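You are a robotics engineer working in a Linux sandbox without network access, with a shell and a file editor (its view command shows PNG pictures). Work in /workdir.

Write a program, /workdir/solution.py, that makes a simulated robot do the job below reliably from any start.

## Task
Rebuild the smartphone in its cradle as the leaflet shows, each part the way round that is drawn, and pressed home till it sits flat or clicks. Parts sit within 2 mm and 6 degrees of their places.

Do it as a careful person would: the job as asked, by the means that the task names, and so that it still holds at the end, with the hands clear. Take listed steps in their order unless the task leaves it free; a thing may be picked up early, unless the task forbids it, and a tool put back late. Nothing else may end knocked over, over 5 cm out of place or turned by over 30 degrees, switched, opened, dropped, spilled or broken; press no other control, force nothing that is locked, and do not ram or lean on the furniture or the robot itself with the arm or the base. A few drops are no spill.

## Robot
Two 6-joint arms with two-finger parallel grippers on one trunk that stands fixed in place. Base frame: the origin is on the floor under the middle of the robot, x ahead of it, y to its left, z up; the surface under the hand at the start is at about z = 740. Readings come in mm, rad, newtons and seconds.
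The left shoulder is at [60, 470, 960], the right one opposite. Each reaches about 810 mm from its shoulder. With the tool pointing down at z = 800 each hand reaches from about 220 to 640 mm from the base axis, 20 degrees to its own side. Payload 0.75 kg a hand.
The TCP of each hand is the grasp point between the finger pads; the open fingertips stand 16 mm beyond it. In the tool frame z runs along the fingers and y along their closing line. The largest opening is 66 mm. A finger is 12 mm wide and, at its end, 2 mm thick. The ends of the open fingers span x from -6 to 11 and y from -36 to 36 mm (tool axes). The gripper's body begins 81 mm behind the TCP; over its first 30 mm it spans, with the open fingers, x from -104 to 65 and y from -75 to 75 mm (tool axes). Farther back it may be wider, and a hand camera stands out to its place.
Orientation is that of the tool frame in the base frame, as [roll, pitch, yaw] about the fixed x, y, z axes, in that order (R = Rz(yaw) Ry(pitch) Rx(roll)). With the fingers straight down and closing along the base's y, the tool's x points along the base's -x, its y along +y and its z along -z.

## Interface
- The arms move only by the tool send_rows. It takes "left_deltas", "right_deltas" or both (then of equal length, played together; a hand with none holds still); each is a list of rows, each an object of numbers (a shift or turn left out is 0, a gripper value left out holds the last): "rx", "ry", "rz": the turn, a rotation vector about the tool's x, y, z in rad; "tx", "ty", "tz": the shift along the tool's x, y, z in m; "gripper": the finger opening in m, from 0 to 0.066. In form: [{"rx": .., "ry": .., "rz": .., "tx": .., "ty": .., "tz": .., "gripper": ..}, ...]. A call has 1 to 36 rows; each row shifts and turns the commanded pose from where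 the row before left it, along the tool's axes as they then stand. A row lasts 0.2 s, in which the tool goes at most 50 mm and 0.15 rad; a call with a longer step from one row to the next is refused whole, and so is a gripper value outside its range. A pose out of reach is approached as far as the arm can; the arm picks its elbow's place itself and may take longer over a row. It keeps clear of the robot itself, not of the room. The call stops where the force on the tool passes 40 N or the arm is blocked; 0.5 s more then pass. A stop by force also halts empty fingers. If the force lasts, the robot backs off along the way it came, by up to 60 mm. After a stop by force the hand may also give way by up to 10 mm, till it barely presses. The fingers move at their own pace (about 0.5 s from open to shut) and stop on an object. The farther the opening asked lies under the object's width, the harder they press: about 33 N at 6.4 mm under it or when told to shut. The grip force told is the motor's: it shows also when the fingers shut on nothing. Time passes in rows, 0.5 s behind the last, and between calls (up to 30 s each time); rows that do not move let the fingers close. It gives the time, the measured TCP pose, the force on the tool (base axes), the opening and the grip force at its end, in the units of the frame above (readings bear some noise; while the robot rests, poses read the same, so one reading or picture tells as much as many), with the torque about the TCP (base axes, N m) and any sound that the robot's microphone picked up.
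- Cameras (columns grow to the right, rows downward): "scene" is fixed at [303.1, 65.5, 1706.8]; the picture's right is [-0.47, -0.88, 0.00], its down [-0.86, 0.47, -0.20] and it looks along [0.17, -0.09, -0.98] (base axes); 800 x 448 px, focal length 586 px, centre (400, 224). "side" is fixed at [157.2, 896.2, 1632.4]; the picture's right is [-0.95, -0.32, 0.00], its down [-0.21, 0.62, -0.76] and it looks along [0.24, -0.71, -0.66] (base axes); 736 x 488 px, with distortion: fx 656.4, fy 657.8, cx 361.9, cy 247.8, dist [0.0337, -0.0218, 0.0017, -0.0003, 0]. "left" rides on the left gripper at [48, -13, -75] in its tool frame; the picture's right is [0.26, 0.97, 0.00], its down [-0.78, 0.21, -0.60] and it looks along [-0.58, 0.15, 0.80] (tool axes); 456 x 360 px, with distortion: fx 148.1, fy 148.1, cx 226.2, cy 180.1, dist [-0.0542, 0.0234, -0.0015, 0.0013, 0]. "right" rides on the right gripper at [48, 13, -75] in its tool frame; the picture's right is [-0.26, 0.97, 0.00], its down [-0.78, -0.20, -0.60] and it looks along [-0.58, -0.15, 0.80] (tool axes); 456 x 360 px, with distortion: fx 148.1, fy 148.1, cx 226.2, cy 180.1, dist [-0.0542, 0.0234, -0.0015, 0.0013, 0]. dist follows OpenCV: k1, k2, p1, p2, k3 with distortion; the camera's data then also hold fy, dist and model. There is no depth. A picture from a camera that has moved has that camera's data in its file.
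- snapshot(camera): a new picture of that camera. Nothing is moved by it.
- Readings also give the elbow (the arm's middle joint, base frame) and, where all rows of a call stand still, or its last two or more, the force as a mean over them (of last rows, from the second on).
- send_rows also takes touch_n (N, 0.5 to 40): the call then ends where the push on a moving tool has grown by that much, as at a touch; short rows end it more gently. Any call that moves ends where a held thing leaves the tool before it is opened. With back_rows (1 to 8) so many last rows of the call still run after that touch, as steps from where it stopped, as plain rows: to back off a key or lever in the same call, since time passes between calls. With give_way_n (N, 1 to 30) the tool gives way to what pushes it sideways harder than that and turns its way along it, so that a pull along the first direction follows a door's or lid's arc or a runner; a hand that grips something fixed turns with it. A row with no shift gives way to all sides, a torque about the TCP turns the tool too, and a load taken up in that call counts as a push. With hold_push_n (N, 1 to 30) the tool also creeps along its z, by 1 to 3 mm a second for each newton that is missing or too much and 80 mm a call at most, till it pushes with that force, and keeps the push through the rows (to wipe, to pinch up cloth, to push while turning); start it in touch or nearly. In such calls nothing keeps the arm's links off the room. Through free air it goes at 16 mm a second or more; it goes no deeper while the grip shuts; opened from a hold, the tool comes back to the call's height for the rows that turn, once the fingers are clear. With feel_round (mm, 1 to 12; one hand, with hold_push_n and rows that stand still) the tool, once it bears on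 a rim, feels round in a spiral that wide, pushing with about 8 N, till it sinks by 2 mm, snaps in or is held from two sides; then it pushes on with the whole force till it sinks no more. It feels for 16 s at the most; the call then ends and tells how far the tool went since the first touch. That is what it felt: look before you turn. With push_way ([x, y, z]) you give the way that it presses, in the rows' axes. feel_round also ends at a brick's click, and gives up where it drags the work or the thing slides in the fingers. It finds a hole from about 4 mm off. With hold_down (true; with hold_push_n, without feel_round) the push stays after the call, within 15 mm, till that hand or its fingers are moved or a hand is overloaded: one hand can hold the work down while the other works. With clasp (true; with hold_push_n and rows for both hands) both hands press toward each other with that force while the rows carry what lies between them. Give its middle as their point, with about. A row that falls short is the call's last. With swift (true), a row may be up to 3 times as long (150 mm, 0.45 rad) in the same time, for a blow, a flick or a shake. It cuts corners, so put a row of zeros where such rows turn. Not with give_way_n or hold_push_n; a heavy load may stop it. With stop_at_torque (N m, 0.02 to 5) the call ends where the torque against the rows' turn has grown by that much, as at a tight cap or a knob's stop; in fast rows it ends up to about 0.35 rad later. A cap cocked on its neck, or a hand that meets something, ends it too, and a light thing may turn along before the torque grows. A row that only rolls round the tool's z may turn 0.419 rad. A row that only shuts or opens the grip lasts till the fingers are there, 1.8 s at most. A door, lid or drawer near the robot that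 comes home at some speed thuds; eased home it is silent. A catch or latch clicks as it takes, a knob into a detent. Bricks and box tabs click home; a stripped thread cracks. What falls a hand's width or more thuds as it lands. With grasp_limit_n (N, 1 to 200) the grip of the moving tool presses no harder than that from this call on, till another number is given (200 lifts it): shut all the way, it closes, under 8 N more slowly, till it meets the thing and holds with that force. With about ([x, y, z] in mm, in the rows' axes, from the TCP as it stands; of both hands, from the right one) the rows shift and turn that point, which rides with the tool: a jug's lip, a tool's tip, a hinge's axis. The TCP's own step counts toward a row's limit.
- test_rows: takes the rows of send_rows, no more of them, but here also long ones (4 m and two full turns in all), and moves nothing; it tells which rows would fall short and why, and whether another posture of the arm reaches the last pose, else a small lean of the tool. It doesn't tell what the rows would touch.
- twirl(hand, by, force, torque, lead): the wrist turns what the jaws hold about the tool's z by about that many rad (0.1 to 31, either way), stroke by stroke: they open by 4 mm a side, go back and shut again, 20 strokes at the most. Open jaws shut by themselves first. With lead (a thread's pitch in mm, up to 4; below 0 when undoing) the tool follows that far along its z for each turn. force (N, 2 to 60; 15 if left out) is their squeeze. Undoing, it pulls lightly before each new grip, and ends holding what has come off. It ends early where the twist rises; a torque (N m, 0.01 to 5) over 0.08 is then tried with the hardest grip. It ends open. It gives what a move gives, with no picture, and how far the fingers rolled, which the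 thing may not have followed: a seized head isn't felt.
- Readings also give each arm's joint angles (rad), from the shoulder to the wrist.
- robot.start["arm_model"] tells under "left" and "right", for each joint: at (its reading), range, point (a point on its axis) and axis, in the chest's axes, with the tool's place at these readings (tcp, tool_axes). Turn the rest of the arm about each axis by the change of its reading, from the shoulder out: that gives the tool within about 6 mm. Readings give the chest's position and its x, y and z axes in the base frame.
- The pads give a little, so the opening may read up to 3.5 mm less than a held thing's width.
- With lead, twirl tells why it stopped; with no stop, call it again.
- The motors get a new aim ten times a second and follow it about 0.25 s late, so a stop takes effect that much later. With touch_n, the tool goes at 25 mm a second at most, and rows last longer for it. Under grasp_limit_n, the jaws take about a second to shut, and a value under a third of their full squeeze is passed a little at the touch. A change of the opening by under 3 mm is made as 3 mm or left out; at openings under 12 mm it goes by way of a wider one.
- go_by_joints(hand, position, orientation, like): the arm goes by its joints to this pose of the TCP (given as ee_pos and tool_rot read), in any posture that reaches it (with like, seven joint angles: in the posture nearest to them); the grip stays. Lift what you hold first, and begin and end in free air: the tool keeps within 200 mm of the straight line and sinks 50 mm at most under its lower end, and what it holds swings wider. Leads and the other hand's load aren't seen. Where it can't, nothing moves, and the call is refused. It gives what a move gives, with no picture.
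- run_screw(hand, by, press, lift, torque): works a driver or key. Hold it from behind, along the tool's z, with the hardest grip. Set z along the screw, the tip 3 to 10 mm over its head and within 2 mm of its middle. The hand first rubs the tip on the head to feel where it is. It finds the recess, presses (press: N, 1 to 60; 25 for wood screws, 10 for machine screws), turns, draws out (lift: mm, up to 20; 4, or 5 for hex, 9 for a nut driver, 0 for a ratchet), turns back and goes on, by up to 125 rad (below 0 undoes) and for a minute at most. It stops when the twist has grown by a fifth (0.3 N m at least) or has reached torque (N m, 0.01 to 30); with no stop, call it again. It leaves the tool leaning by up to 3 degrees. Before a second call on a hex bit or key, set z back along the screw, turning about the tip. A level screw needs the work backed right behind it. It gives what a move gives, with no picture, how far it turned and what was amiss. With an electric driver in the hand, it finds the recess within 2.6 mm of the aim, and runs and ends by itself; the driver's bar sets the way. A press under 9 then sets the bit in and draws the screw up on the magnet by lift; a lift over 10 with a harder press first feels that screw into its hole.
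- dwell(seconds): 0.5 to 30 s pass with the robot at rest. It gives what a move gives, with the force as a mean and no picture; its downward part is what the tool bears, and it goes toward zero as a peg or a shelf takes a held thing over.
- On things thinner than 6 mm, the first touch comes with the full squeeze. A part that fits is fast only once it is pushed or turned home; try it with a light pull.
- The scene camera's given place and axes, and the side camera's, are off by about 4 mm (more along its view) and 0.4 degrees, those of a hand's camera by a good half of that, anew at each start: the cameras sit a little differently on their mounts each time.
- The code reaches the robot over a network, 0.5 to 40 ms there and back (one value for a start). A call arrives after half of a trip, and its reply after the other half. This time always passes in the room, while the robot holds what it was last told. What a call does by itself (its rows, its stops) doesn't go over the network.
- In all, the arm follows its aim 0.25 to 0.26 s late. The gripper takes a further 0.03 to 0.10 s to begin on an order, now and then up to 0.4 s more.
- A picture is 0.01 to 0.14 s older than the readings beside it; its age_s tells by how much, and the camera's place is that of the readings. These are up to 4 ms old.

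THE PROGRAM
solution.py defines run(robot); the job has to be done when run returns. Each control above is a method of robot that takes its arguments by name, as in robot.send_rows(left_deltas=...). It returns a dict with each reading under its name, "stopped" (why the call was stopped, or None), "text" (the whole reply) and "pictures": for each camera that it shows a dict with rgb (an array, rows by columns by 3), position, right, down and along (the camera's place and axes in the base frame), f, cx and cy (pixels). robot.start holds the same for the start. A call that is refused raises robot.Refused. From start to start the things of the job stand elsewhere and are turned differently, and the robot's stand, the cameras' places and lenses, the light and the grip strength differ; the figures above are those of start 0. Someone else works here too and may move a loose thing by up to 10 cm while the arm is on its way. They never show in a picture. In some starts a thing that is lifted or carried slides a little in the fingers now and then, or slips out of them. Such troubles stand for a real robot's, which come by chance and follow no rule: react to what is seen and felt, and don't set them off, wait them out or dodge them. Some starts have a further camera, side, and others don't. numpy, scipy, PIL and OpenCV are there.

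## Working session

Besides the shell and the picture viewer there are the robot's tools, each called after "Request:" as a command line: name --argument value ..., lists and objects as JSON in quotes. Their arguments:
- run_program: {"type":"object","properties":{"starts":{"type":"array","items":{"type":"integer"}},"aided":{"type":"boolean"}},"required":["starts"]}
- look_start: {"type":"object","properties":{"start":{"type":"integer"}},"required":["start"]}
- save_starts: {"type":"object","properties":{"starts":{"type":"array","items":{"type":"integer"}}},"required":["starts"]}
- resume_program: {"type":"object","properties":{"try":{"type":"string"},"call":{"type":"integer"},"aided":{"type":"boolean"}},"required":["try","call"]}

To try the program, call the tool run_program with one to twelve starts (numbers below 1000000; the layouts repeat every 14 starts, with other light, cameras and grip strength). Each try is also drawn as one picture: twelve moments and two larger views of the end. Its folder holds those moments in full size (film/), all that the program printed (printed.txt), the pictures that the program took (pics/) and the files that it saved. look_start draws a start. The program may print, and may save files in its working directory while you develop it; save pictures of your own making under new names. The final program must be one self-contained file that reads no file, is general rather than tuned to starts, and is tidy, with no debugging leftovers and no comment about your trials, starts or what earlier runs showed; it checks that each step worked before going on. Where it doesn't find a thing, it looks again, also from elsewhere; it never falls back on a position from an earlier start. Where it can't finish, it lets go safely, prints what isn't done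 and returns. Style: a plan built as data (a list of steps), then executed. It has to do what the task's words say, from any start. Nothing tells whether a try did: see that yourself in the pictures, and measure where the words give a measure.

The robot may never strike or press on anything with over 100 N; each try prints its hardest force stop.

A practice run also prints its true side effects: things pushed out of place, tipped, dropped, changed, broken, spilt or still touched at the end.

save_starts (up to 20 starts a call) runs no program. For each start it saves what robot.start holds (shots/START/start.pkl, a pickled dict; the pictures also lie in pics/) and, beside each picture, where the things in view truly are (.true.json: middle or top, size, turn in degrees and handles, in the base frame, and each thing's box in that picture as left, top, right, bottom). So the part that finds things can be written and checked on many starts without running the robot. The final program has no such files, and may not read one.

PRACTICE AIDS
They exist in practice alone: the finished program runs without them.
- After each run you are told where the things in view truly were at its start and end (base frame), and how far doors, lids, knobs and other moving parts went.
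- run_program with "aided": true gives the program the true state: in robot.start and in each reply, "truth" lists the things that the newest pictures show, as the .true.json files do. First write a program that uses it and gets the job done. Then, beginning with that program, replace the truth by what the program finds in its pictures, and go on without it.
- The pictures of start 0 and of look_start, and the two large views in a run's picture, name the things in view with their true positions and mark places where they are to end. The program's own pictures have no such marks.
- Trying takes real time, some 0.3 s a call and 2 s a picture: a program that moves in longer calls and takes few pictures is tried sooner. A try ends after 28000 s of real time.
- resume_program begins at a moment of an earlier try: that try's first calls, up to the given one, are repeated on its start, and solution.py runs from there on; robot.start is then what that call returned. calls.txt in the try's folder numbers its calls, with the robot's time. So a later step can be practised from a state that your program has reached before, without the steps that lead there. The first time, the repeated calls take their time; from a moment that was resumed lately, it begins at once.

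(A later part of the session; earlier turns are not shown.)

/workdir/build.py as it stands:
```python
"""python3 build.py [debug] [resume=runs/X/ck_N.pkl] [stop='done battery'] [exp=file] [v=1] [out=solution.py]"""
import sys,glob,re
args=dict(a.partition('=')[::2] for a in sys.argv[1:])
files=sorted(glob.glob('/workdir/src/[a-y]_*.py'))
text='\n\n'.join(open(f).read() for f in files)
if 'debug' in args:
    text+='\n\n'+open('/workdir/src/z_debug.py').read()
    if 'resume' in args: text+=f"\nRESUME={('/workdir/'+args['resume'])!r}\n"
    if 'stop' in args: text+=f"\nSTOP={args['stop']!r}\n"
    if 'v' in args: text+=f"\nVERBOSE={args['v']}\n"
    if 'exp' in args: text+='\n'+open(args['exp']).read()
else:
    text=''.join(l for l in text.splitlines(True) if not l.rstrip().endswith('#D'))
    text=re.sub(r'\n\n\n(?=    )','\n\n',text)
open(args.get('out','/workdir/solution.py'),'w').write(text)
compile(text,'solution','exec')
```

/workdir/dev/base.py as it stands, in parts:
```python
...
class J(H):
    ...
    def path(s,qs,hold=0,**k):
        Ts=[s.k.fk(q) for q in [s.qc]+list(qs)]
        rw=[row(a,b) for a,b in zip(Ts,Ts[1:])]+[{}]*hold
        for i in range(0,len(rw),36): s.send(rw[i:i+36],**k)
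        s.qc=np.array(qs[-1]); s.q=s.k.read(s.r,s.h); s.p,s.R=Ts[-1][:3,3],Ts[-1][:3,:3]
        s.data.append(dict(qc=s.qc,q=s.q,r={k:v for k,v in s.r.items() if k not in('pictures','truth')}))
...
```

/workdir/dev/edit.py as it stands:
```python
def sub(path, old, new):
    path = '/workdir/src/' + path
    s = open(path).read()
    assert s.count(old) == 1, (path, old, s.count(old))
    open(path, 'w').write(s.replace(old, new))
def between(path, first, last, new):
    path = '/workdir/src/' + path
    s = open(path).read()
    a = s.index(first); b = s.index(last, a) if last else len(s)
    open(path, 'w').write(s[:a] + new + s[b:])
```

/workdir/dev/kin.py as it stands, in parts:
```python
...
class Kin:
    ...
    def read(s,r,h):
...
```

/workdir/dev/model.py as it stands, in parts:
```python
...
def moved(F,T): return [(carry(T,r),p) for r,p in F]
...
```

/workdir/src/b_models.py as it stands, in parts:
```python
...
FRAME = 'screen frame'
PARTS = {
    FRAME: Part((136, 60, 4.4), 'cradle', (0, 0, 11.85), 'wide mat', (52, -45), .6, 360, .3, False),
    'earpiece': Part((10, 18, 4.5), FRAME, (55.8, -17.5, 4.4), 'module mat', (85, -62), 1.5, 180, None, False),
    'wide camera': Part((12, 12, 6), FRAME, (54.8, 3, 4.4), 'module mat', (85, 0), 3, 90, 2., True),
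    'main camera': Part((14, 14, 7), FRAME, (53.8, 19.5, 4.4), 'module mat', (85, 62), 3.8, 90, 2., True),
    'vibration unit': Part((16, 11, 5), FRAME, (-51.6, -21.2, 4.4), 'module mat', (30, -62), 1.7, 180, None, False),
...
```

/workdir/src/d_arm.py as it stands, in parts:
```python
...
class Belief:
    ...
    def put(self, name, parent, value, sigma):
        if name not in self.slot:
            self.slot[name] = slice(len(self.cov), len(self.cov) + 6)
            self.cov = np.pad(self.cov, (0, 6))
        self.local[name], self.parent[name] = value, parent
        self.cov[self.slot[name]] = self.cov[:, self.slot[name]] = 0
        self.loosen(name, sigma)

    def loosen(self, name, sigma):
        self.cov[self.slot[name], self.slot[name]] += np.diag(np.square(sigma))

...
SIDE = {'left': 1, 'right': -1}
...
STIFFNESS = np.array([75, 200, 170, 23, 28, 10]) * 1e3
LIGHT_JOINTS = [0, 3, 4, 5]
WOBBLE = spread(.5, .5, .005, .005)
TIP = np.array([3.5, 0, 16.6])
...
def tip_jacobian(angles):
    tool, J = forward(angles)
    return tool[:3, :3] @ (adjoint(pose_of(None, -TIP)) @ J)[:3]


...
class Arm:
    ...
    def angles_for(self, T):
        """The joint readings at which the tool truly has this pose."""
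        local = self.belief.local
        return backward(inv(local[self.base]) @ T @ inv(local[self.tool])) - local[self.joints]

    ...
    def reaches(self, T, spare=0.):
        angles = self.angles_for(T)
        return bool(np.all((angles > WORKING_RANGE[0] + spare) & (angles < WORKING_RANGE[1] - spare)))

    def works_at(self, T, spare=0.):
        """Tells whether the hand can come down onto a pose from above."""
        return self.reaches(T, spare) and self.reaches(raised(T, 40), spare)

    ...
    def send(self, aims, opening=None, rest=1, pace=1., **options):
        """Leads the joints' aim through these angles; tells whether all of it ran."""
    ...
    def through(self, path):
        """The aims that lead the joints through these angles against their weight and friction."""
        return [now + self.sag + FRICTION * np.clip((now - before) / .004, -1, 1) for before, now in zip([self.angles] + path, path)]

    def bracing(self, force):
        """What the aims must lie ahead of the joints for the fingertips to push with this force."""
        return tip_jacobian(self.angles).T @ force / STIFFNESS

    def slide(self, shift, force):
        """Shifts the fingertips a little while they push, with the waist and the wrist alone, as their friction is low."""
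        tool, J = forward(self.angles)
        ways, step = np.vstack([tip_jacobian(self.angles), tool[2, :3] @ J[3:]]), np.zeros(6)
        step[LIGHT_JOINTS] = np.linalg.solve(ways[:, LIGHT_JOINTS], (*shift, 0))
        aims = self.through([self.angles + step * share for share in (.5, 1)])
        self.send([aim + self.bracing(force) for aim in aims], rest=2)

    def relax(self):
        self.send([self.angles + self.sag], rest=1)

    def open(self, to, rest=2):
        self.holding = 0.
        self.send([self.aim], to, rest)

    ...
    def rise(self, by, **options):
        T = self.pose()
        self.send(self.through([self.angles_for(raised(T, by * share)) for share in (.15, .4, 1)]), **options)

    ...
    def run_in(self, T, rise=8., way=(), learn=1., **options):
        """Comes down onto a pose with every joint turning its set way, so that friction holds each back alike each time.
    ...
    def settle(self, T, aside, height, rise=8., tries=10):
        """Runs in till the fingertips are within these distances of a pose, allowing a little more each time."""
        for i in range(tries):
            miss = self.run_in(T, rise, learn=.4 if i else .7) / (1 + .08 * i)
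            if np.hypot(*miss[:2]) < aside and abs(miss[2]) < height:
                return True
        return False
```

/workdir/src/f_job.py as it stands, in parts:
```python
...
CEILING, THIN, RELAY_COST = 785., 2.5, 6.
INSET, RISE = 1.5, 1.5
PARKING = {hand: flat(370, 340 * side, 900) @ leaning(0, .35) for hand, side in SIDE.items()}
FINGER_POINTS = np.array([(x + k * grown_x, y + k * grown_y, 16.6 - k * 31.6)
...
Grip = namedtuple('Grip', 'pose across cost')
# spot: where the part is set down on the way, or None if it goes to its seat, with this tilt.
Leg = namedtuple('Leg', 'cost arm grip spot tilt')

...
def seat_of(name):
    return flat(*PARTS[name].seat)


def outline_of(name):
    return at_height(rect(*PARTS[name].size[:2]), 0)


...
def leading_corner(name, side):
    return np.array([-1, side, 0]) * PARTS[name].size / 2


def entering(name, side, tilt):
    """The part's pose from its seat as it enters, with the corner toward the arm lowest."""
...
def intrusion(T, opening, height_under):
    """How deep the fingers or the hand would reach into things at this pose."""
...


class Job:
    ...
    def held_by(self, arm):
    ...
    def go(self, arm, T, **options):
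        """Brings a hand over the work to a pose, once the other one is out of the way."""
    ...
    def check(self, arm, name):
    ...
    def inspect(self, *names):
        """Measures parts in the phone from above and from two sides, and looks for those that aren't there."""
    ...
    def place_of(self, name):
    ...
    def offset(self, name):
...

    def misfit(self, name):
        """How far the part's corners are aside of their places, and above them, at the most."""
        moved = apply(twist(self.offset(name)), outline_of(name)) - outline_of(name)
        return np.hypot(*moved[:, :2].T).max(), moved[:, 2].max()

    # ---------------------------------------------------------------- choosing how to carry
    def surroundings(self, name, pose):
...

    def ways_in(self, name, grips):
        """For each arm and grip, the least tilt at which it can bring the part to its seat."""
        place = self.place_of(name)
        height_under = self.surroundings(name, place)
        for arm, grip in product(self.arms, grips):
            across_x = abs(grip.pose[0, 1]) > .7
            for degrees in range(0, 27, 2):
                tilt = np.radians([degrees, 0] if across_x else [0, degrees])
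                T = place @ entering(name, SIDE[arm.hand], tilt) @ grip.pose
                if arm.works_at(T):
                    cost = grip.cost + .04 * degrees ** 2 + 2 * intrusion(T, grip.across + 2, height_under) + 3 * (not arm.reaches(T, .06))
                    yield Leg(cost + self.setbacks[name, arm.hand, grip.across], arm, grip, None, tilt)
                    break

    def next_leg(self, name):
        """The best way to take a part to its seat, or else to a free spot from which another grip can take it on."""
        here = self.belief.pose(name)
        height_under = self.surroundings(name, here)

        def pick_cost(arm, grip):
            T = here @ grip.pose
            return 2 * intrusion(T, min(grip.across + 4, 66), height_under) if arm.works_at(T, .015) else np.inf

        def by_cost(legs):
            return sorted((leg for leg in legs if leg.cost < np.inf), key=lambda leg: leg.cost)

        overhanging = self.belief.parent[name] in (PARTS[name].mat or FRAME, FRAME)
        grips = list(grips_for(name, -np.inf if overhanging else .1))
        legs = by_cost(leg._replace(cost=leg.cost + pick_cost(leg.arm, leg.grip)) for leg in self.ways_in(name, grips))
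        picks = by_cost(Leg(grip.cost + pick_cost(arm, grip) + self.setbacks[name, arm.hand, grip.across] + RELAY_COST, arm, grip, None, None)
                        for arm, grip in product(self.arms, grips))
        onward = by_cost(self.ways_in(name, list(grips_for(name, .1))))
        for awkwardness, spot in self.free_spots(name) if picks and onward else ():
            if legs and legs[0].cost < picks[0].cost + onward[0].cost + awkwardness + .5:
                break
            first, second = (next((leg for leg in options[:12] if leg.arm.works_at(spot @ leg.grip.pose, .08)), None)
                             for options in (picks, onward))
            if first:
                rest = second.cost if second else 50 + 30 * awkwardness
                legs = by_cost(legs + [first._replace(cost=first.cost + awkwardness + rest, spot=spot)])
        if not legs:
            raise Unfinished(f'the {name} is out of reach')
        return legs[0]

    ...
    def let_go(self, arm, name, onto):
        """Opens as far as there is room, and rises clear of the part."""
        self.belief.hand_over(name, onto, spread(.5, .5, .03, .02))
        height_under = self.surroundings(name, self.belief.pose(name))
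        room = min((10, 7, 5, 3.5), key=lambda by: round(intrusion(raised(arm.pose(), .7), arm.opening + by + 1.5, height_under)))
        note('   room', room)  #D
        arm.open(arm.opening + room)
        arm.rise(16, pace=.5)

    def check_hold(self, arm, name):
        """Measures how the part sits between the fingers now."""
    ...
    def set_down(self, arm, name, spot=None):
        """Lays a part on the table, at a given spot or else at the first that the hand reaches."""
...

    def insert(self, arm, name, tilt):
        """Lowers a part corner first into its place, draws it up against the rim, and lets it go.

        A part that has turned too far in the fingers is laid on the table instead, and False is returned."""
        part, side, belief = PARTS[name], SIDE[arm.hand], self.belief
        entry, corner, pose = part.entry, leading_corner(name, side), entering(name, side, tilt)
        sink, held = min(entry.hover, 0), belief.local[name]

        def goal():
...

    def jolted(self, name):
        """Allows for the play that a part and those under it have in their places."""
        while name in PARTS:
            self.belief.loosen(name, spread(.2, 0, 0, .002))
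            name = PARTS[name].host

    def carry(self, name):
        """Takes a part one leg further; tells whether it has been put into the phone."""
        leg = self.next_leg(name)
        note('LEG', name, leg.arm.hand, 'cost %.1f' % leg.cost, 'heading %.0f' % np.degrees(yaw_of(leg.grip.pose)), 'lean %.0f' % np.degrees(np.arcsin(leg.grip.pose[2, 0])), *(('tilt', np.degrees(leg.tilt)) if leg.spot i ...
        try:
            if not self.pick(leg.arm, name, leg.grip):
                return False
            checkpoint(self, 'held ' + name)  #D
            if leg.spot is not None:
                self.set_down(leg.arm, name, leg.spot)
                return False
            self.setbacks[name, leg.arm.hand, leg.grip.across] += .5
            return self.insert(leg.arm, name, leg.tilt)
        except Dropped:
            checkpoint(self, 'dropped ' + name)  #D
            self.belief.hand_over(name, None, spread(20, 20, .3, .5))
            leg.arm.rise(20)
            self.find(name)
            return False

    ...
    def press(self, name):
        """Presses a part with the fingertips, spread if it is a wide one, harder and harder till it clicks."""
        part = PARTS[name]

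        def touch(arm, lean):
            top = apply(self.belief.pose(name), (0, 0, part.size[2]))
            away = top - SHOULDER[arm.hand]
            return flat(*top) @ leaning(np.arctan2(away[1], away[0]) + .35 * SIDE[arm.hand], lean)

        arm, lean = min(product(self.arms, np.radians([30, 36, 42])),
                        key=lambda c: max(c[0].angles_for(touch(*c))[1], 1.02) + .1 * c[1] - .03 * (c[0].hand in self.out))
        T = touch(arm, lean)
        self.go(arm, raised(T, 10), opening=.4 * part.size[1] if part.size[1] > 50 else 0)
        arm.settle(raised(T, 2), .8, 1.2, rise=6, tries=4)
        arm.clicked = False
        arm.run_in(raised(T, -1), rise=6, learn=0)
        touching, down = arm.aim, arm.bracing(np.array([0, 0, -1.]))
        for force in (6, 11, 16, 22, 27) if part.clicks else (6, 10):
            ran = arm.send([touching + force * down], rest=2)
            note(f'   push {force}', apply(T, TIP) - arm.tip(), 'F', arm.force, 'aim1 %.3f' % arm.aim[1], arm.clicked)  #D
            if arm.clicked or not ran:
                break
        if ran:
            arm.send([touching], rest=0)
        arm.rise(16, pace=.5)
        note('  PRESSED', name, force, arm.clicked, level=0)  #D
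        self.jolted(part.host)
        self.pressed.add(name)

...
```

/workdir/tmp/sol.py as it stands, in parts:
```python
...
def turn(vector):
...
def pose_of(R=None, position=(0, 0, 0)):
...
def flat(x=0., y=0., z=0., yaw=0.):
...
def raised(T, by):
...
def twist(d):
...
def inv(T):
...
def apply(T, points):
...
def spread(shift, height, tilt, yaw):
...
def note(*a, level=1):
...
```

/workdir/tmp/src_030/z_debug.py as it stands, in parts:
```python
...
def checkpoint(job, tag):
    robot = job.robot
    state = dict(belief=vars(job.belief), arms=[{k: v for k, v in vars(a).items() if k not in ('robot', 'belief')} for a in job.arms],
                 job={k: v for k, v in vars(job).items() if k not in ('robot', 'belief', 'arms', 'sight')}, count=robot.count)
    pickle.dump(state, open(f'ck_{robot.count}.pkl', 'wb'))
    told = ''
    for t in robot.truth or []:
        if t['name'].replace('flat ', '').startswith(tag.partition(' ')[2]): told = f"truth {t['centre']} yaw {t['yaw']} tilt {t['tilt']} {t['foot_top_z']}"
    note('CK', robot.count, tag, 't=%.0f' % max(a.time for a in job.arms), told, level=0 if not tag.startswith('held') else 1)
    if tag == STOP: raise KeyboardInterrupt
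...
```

```bash
cd /workdir && cat > tmp/e1.py <<'E'
def lead(arm,T,force):
    goal=arm.angles_for(T)
    aims=arm.through([arm.angles+(goal-arm.angles)*s for s in (.3,.7,1)])
    arm.send([a+arm.bracing(force) for a in aims],rest=2)
def experiment(job):
    belief=job.belief
    arm=[a for a in job.arms if job.held_by(a)][0]; name=job.held_by(arm)[0]; side=SIDE[arm.hand]
    belief.put(FRAME,'cradle',seat_of(FRAME),spread(.4,.03,.0005,.004))
    corner,pose=leading_corner(name,side),entering(name,side,(0,0)); k=np.array([1,-side,1])
    goal=lambda: job.place_of(name)@pose@inv(belief.local[name])
    stray=lambda: apply(twist(job.offset(name)),corner)-corner
    f=lambda v:' '.join(f'{x:4.1f}' for x in v)
    for above in (18,8):
        job.go(arm,raised(goal(),above)); job.check_hold(arm,name)
    axes=job.place_of(name)[:3,:3]; toward=np.sign(corner)
    for down,lat,full in [(4.5,1.5,0)]*5+[(4.5,1.5,1)]*5:
        arm.settle(raised(goal(),5),1.,1.5,tries=3)
        for i in range(8):
            arm.run_in(raised(goal(),.3),learn=.3)
            if np.all(np.abs(stray()+INSET*toward)<(.8,.8,1.3)): break
        t=f'{full} n{i} in {f(stray()*k)}'
        move=(lambda s,F: lead(arm,pose_of(None,s)@arm.pose(),F)) if full else arm.slide
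        move((0,0,-max(stray()[2],0)-.3),np.array([0,0,-down]))
        t+=f' | dn {f(stray()*k)}'
        for axis in (1,0):
            way=axes[:,axis]*toward[axis]
            move(way*(max(-stray()[axis]*toward[axis],0)+.6),lat*way+(0,0,-down)+(axis==0)*.5*axes[:,1]*toward[1])
            t+=f' | {"xy"[axis]} {f(stray()*k)}'
            if axis:
                P=belief.pose(name); c=apply(P,corner); o=job.offset(name); R=axes@turn([-np.clip(o[3],-.035,.035),0,-o[5]])@axes.T
                lead(arm,pose_of(R,c-R@c)@arm.pose(),way*.7+(0,0,-down)); t+=f' | lv {f(stray()*k)}'
        arm.relax(); t+=f' | rx {f(stray()*k)}'; o=job.offset(name)[3:]*1e3
        belief.loosen(name,spread(.8,.4,.015,.02)); job.check(arm,name)
        note(t,f'| seen {f(stray()*k)}',o.round(),(job.offset(name)[3:]*1e3).round(),level=-1)
        arm.rise(8,pace=.5); belief.loosen(name,spread(.3,.3,.015,.01)); job.check(arm,name)
E
python3 build.py debug resume=runs/030_start16/ck_305.pkl exp=tmp/e1.py v=-1
```

```text
(no output)
```

Request:
resume_program --try "030_start16" --call 305 --aided true

```text
start 16: the program ran to its end; ended at 583 s after 115 calls; force stops 0; side effects: sp board is still touched; picture: runs/033_start16/film.png
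truly, at the start (base frame, mm): screen frame middle [552.0, 103.0, 756.0], turned -78.0 degrees; earpiece middle [548.0, -359.0, 755.0], turned -104.0 degrees; loudspeaker middle [526.0, -225.0, 756.0], turned -104.0 degrees; vibration unit middle [495.0, -345.0, 756.0], turned -104.0 degrees; main board middle [418.0, 75.0, 755.0], turned -78.0 degrees; flat battery pack middle [400.0, 163.0, 756.0], turned -78.0 degrees; main camera middle [579.0, -239.0, 756.0], turned -104.0 degrees; wide camera middle [564.0, -299.0, 756.0], turned -104.0 degrees; charging socket block middle [510.0, -285.0, 756.0], turned -104.0 degrees; chip shield middle [466.0, -238.0, 754.0], turned -104.0 degrees; card reader middle [448.0, -306.0, 754.0], turned -104.0 degrees; board cover middle [413.0, -214.0, 754.0], turned -104.0 degrees; speaker cover middle [391.0, -301.0, 754.0], turned -104.0 degrees; back cover middle [525.0, 219.0, 750.0], turned -93.0 degrees; wide parts mat middle [492.0, 136.0, 746.0], turned -78.0 degrees; module mat middle [481.0, -278.0, 746.0], turned -104.0 degrees
truly, at the end (base frame, mm): screen frame middle [540.0, -55.0, 761.0], turned -90.0 degrees; earpiece middle [596.0, -73.0, 764.0], turned -90.0 degrees; loudspeaker middle [488.0, -40.0, 765.0], turned -90.0 degrees; vibration unit middle [488.0, -77.0, 765.0], turned -90.0 degrees; main board middle [571.0, -56.0, 773.0], turned -91.0 degrees; flat battery pack middle [400.0, 163.0, 756.0], turned -78.0 degrees; main camera middle [594.0, -36.0, 766.0], turned -90.0 degrees; wide camera middle [595.0, -52.0, 765.0], turned -89.0 degrees; charging socket block middle [488.0, -61.0, 765.0], turned -92.0 degrees; chip shield middle [466.0, -238.0, 754.0], turned -104.0 degrees; card reader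 middle [448.0, -306.0, 754.0], turned -104.0 degrees; board cover middle [413.0, -214.0, 754.0], turned -104.0 degrees; speaker cover middle [391.0, -301.0, 754.0], turned -104.0 degrees; back cover middle [525.0, 219.0, 750.0], turned -93.0 degrees; leaflet middle [764.0, -27.0, 873.0], turned -91.0 degrees; wide parts mat middle [492.0, 136.0, 746.0], turned -78.0 degrees
0 n0 in  2.1  1.7 -0.2 | dn  1.3  1.3 -1.5 | y -0.4 -0.9 -0.9 | lv -0.5 -0.9 -0.2 | x -1.5 -1.6  0.5 | rx -1.9 -2.0  0.8 | seen -1.3 -1.3  1.6 [  0. -39. -19.] [-14. -32. -15.]
0 n2 in  2.1  0.9  0.1 | dn  0.1  0.3 -0.5 | y  0.1 -0.1 -0.4 | lv  0.1  0.0  0.0 | x -0.1 -0.1  0.2 | rx  0.1  0.1  1.5 | seen -0.0 -0.0  1.6 [  3. -43.  -7.] [  4. -35.  -7.]
0 n0 in  2.3  1.1  0.0 | dn  1.7  1.2 -0.5 | y -0.0 -0.4 -0.5 | lv  0.0 -0.4 -0.3 | x -0.4 -0.2 -0.2 | rx -0.2 -0.4  0.2 | seen  0.2 -0.2  0.6 [  7. -46. -12.] [  3. -44.  -9.]
0 n1 in  1.9  1.7  0.1 | dn  1.4  1.7 -0.4 | y  0.1 -0.1 -0.0 | lv  0.2  0.1 -0.0 | x -0.4  0.1  0.3 | rx  0.0  0.4  1.7 | seen  0.4  0.0  1.6 [ 14. -54. -14.] [ 14. -48. -12.]
0 n0 in  1.1  1.5  0.1 | dn -0.1  1.2 -0.5 | y -0.1 -0.7 -0.3 | lv  0.0 -0.4  0.3 | x -0.2 -0.3  0.5 | rx  0.4  0.1  0.8 | seen  0.5  0.4  0.8 [  7. -53. -10.] [  5. -51. -10.]
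1 n3 in  1.3  0.8  0.7 | dn  0.1  0.3 -0.5 | y  0.0 -0.3 -0.5 | lv  0.1 -0.0  0.0 | x -0.1 -0.0  0.2 | rx  0.3  0.3  0.9 | seen  0.3  0.4  1.4 [  3. -57.   2.] [ -2. -43.   2.]
1 n0 in  0.8  2.3  0.4 | dn -0.2  1.6 -0.2 | y -0.3 -0.4 -0.1 | lv -0.0 -0.3  0.2 | x -0.2 -0.2  0.3 | rx -0.1 -0.1  1.3 | seen  0.1  0.2  1.3 [  8. -50.  -7.] [  9. -43.  -5.]
1 n2 in  1.3  1.1  0.4 | dn  0.9  0.8 -0.2 | y -0.2 -0.5 -0.2 | lv  0.0 -0.3 -0.0 | x -0.1 -0.2  0.0 | rx  0.6  1.0  0.6 | seen  0.8  0.9  0.4 [  9. -63.  -6.] [ 14. -67.  -4.]
1 n0 in  2.1  0.7  0.2 | dn  1.7  0.5 -0.4 | y  0.9 -0.5 -0.3 | lv  0.2 -0.4  0.0 | x -0.0 -0.3  0.0 | rx  0.2 -0.4  0.7 | seen  0.1 -0.3  0.9 [ 11. -53. -15.] [ 13. -51. -15.]
1 n1 in  2.0  0.9  0.4 | dn  1.4  0.7 -0.2 | y  0.2  0.0 -0.2 | lv  0.1  0.2 -0.1 | x -0.2  0.3  0.0 | rx -0.0  0.1  0.5 | seen  0.1 -0.1  0.5 [  7. -53. -15.] [ 12. -55. -17.]
END calls 420 pictures 22 cpu 9
```

```bash
cd /workdir && python3 - <<'E'
import sys; sys.path.insert(0,'dev')
from edit import *
between('d_arm.py',"    def slide(self, shift, force):","    def open(self, to",'''    def lead(self, T, force):
        """Leads the tool a short way to a pose while the fingertips push with a force."""
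        step = self.angles_for(T) - self.angles
        self.send([aim + self.bracing(force) for aim in self.through([self.angles + step * share for share in (.3, .7, 1)])], rest=2)

''')
sub('d_arm.py',"LIGHT_JOINTS = [0, 3, 4, 5]\n","")
sub('d_arm.py',"tip_jacobian(self.angles).T @ force / STIFFNESS","np.dot(force, tip_jacobian(self.angles)) / STIFFNESS")
f='f_job.py'
sub(f,"INSET, RISE = 1.5, 1.5\n","INSET, RISE, DOWN = 1.5, (2., 1.6), np.array([0, 0, -1.])\n")
between(f,"    def insert(self, arm, name, tilt):","    def jolted",'''    def corner_offsets(self, name, pose=np.eye(4)):
        """How far the part's corners are from where they would be at this pose from its seat."""
        return apply(twist(self.offset(name)), outline_of(name)) - apply(pose, outline_of(name))

    def draw_in(self, arm, name, tilt):
        """Sets a part's lowest corner down inside its brackets and draws it up against them, first across, then along.

        Tells whether the picture shows it between them."""
        side, place = SIDE[arm.hand], self.place_of(name)
        corner, pose = leading_corner(name, side), entering(name, side, tilt)
        along, across = np.sign(corner[:2, None]) * place[:3, :2].T

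        def stray():
            return apply(self.belief.pose(name), corner) - apply(place, corner)

        def push(way, force):
            arm.lead(pose_of(None, way * (max(-way @ stray(), 0) + .5)) @ arm.pose(), force)
            note('   push', stray() * (1, -side, 1), (self.offset(name)[3:] * 1e3).round(), level=2)  #D

        T = place @ pose @ inv(self.belief.local[name])
        arm.settle(raised(T, 5), 1., 1.5, tries=3)
        arm.settle(raised(T, .3), .9, 1.2, tries=8)
        push(DOWN, 4.5 * DOWN)
        push(across, 4.5 * DOWN + 1.5 * across)
        roll, _, yaw = self.offset(name)[3:]
        R = place[:3, :3] @ turn([side * np.clip(-side * roll - max(tilt[1], .008), 0, .03), 0, -yaw]) @ place[:3, :3].T
        pivot = apply(self.belief.pose(name), corner)
        arm.lead(pose_of(R, pivot - R @ pivot) @ arm.pose(), 4.5 * DOWN + .7 * across)
        push(along, 4.5 * DOWN + .5 * across + (2.5 if PARTS[name].size[1] > 50 and tilt[1] < .02 else 1.5) * along)
        arm.lead(arm.pose(), 2 * DOWN)
        self.jolted(FRAME)
        self.belief.loosen(name, spread(.8, .4, .015, .02))
        seen = self.check(arm, name)
        offsets = self.corner_offsets(name, entering(name, side, tilt) @ flat(*INSET * np.sign(corner[:2])))
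        note('  DRAWN', name, seen, 'corner', (apply(twist(self.offset(name)), corner) - corner) * (1, -side, 1), (self.offset(name)[3:] * 1e3).round(), 'worst', np.abs(offsets[:, :2]).max(0), level=0)  #D
        return seen and np.abs(offsets[:, :2]).max() < .85

    def hover_over(self, arm, name, tilt):
        """Holds a part just over its seat, high enough for the fingertips to keep clear of its neighbours."""
        pose = entering(name, SIDE[arm.hand], tilt)
        T = self.place_of(name) @ pose @ inv(self.belief.local[name])
        lift = intrusion(raised(T, -.4), arm.opening + 3.5, self.surroundings(name, T)) * (name != FRAME)
        arm.settle(raised(T, lift + 5), 1., 1.5, tries=3)
        for i in range(16):
            arm.run_in(raised(T, lift), learn=.4)
            offsets = self.corner_offsets(name, raised(pose, lift))
            if np.all(np.abs(offsets) < (1 + .06 * i) * np.array([.6, .6, .9])):
                break
        note('  HOVER', name, i, 'lift %.1f' % lift, self.offset(name)[:3], (self.offset(name)[3:] * 1e3).round(), level=0)  #D
        return True

    def insert(self, arm, name):
        """Puts the part in the hand into its place, or lays it on the table if it is held too badly for that."""
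        part = PARTS[name]
        for above in (18, 8, 8, 8, 8):
            tilt = self.tilt_for(arm, name, inv(self.belief.local[name]))
            if tilt is None:
                break
            self.go(arm, raised(self.place_of(name) @ entering(name, SIDE[arm.hand], tilt) @ inv(self.belief.local[name]), above))
            if not self.check_hold(arm, name):
                break
            if above < 10 and arm.reaches(self.place_of(name) @ entering(name, SIDE[arm.hand], tilt) @ inv(self.belief.local[name]), -.02):
                if (self.draw_in if part.hover is None else self.hover_over)(arm, name, tilt):
                    self.let_go(arm, name, part.host)
                    self.jolted(part.host)
                    return True
                arm.rise(8, pace=.5)
        note('SHIFTED', name, level=0)  #D
        self.set_down(arm, name)
        return False

''')
between(f,"    def ways_in(self, name, grips):","    def next_leg",'''    def tilt_for(self, arm, name, grip_pose):
        """The least pitch or roll at which an arm with this grip can bring the part to its seat, or None."""
        way = np.array([1, 0] if abs(grip_pose[0, 1]) > .7 else [0, 1])
        tilts = (way * tilt for tilt in np.radians(np.arange(0, 27, 2)))
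        return next((tilt for tilt in tilts if arm.works_at(self.place_of(name) @ entering(name, SIDE[arm.hand], tilt) @ grip_pose)), None)

    def ways_in(self, name, grips):
        """The arms and grips with which a part can be brought to its seat."""
        place = self.place_of(name)
        height_under = self.surroundings(name, place)
        for arm, grip in product(self.arms, grips):
            tilt = self.tilt_for(arm, name, grip.pose)
            if tilt is not None:
                T = place @ entering(name, SIDE[arm.hand], tilt) @ grip.pose
                cost = .04 * np.degrees(tilt.max()) ** 2 + 2 * intrusion(T, grip.across + 2, height_under) + 3 * (not arm.reaches(T, .06))
                yield Leg(cost + grip.cost + self.setbacks[name, arm.hand, grip.across], arm, grip, None)

''')
sub(f,"# spot: where the part is set down on the way, or None if it goes to its seat, with this tilt.\nLeg = namedtuple('Leg', 'cost arm grip spot tilt')","# spot: where the part is set down on the way, or None if it goes to its seat.\nLeg = namedtuple('Leg', 'cost arm grip spot')")
sub(f,"RELAY_COST, arm, grip, None, None)","RELAY_COST, arm, grip, None)")
sub(f,"self.insert(leg.arm, name, leg.tilt)","self.insert(leg.arm, name)")
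sub(f,"np.degrees(leg.tilt))","np.degrees(self.tilt_for(leg.arm, name, leg.grip.pose)))")
sub(f,'''        moved = apply(twist(self.offset(name)), outline_of(name)) - outline_of(name)
        return np.hypot(*moved[:, :2].T).max(), moved[:, 2].max()
''','''        offsets = self.corner_offsets(name)
        return np.abs(offsets[:, :2]).max(), offsets[:, 2].max()
''')
s=open('/workdir/src/'+f).read()
a=s.index("    def corner_offsets"); b=s.index("    def draw_in"); block=s[a:b]
sub(f,block,""); sub(f,"    def misfit(self",block+"    def misfit(self")
sub(f,"intrusion(raised(arm.pose(), .7), arm.opening","intrusion(raised(arm.pose(), .7 * (not PARTS[name].clicks)), arm.opening")
sub(f,"arm.bracing(np.array([0, 0, -1.]))","arm.bracing(DOWN)")
E
cat > tmp/e2.py <<'E'
def experiment(job):
    belief=job.belief
    arm=[a for a in job.arms if job.held_by(a)][0]; name=job.held_by(arm)[0]
    belief.put(FRAME,'cradle',seat_of(FRAME),spread(.4,.03,.0005,.004))
    job.insert(arm,name)
    for i in range(REPEAT):
        job.inspect(name); job.setbacks.clear()
        if i<REPEAT-1:
            while not job.carry(name): pass
REPEAT=8
E
python3 build.py debug resume=runs/030_start16/ck_305.pkl exp=tmp/e2.py v=0; sed -i "s/level=0 if not tag.startswith('held') else 1/level=1 if tag.startswith(('held', 'placed')) else 0/" src/z_debug.py; sed -i "s/self.tilt_for(leg.arm, name, leg.grip.pose)))\(.*\)level=0)/self.tilt_for(leg.arm, name, leg.grip.pose)))\1level=1)/" src/f_job.py;  python3 build.py debug resume=runs/030_start16/ck_305.pkl exp=tmp/e2.py v=0
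```

```text
(no output)
```

Request:
resume_program --try "030_start16" --call 305 --aided true

```text
start 16: the program ran to its end; ended at 760 s after 246 calls; force stops 0; side effects: none; picture: runs/034_start16/film.png
truly, at the start (base frame, mm): screen frame middle [552.0, 103.0, 756.0], turned -78.0 degrees; earpiece middle [548.0, -359.0, 755.0], turned -104.0 degrees; loudspeaker middle [526.0, -225.0, 756.0], turned -104.0 degrees; vibration unit middle [495.0, -345.0, 756.0], turned -104.0 degrees; main board middle [418.0, 75.0, 755.0], turned -78.0 degrees; flat battery pack middle [400.0, 163.0, 756.0], turned -78.0 degrees; main camera middle [579.0, -239.0, 756.0], turned -104.0 degrees; wide camera middle [564.0, -299.0, 756.0], turned -104.0 degrees; charging socket block middle [510.0, -285.0, 756.0], turned -104.0 degrees; chip shield middle [466.0, -238.0, 754.0], turned -104.0 degrees; card reader middle [448.0, -306.0, 754.0], turned -104.0 degrees; board cover middle [413.0, -214.0, 754.0], turned -104.0 degrees; speaker cover middle [391.0, -301.0, 754.0], turned -104.0 degrees; back cover middle [525.0, 219.0, 750.0], turned -93.0 degrees; wide parts mat middle [492.0, 136.0, 746.0], turned -78.0 degrees; module mat middle [481.0, -278.0, 746.0], turned -104.0 degrees
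truly, at the end (base frame, mm): screen frame middle [540.0, -55.0, 761.0], turned -90.0 degrees; earpiece middle [595.0, -73.0, 764.0], turned -90.0 degrees; loudspeaker middle [488.0, -40.0, 765.0], turned -90.0 degrees; vibration unit middle [488.0, -77.0, 765.0], turned -90.0 degrees; main board middle [571.0, -56.0, 764.0], turned -90.0 degrees; flat battery pack middle [400.0, 163.0, 756.0], turned -78.0 degrees; main camera middle [594.0, -36.0, 766.0], turned -90.0 degrees; wide camera middle [595.0, -52.0, 765.0], turned -89.0 degrees; charging socket block middle [488.0, -61.0, 765.0], turned -92.0 degrees; chip shield middle [466.0, -238.0, 754.0], turned -104.0 degrees; card reader middle [448.0, -306.0, 754.0], turned -104.0 degrees; board cover middle [413.0, -214.0, 754.0], turned -104.0 degrees; speaker cover middle [391.0, -301.0, 754.0], turned -104.0 degrees; back cover middle [525.0, 219.0, 750.0], turned -93.0 degrees; module mat middle [481.0, -278.0, 746.0], turned -104.0 degrees; power button middle [385.0, 470.0, 754.0], turned -90.0 degrees
  DRAWN main board True corner [ 0.08 -0.18  0.4 ] [  6. -37.  -1.] worst [0.24 0.18]
  INSPECT main board 3 [ 0.38 -0.01  0.08  6.35 14.39 -2.42] misfit [0.45 0.42]
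  DRAWN main board True corner [ 0.2  -0.05 -1.03] [ 17. -38.   1.] worst [0.27 0.05]
  INSPECT main board 3 [ 0.3   0.23 -0.09  0.14 13.48  0.01] misfit [0.3  0.07]
  DRAWN main board True corner [ 0.41 -0.03 -2.65] [ 26. -56.   3.] worst [0.45 0.07]
  INSPECT main board 3 [ 0.39  0.43  0.05  3.29 13.48 -1.27] misfit [0.45 0.3 ]
  DRAWN main board True corner [ 0.3  -0.1  -1.39] [ 31. -44.   5.] worst [0.36 0.11]
  INSPECT main board 3 [ 0.2  -0.17  0.06 -1.88 16.78 -0.23] misfit [0.2  0.31]
  DRAWN main board True corner [ 0.33 -0.09 -1.62] [ 17. -37.   4.] worst [0.39 0.09]
  INSPECT main board 3 [ 0.67  0.26 -0.   -4.67 11.32 -5.22] misfit [0.8  0.26]
  DRAWN main board True corner [ 0.26 -0.04 -1.42] [ 22. -38.   3.] worst [0.32 0.07]
  INSPECT main board 3 [ 0.28 -0.04  0.15  0.59 12.54 -1.01] misfit [0.31 0.31]
  DRAWN main board True corner [ 0.25 -0.01 -1.35] [  8. -51.   0.] worst [0.34 0.05]
  INSPECT main board 3 [ 0.19 -0.06  0.1   1.09 11.9  -2.57] misfit [0.26 0.27]
  DRAWN main board True corner [ 0.15 -0.02 -1.06] [ 25. -21.  -0.] worst [0.29 0.03]
  INSPECT main board 3 [ 0.16 -0.13  0.12  2.78 13.34 -1.02] misfit [0.19 0.35]
END calls 551 pictures 62 cpu 23
```

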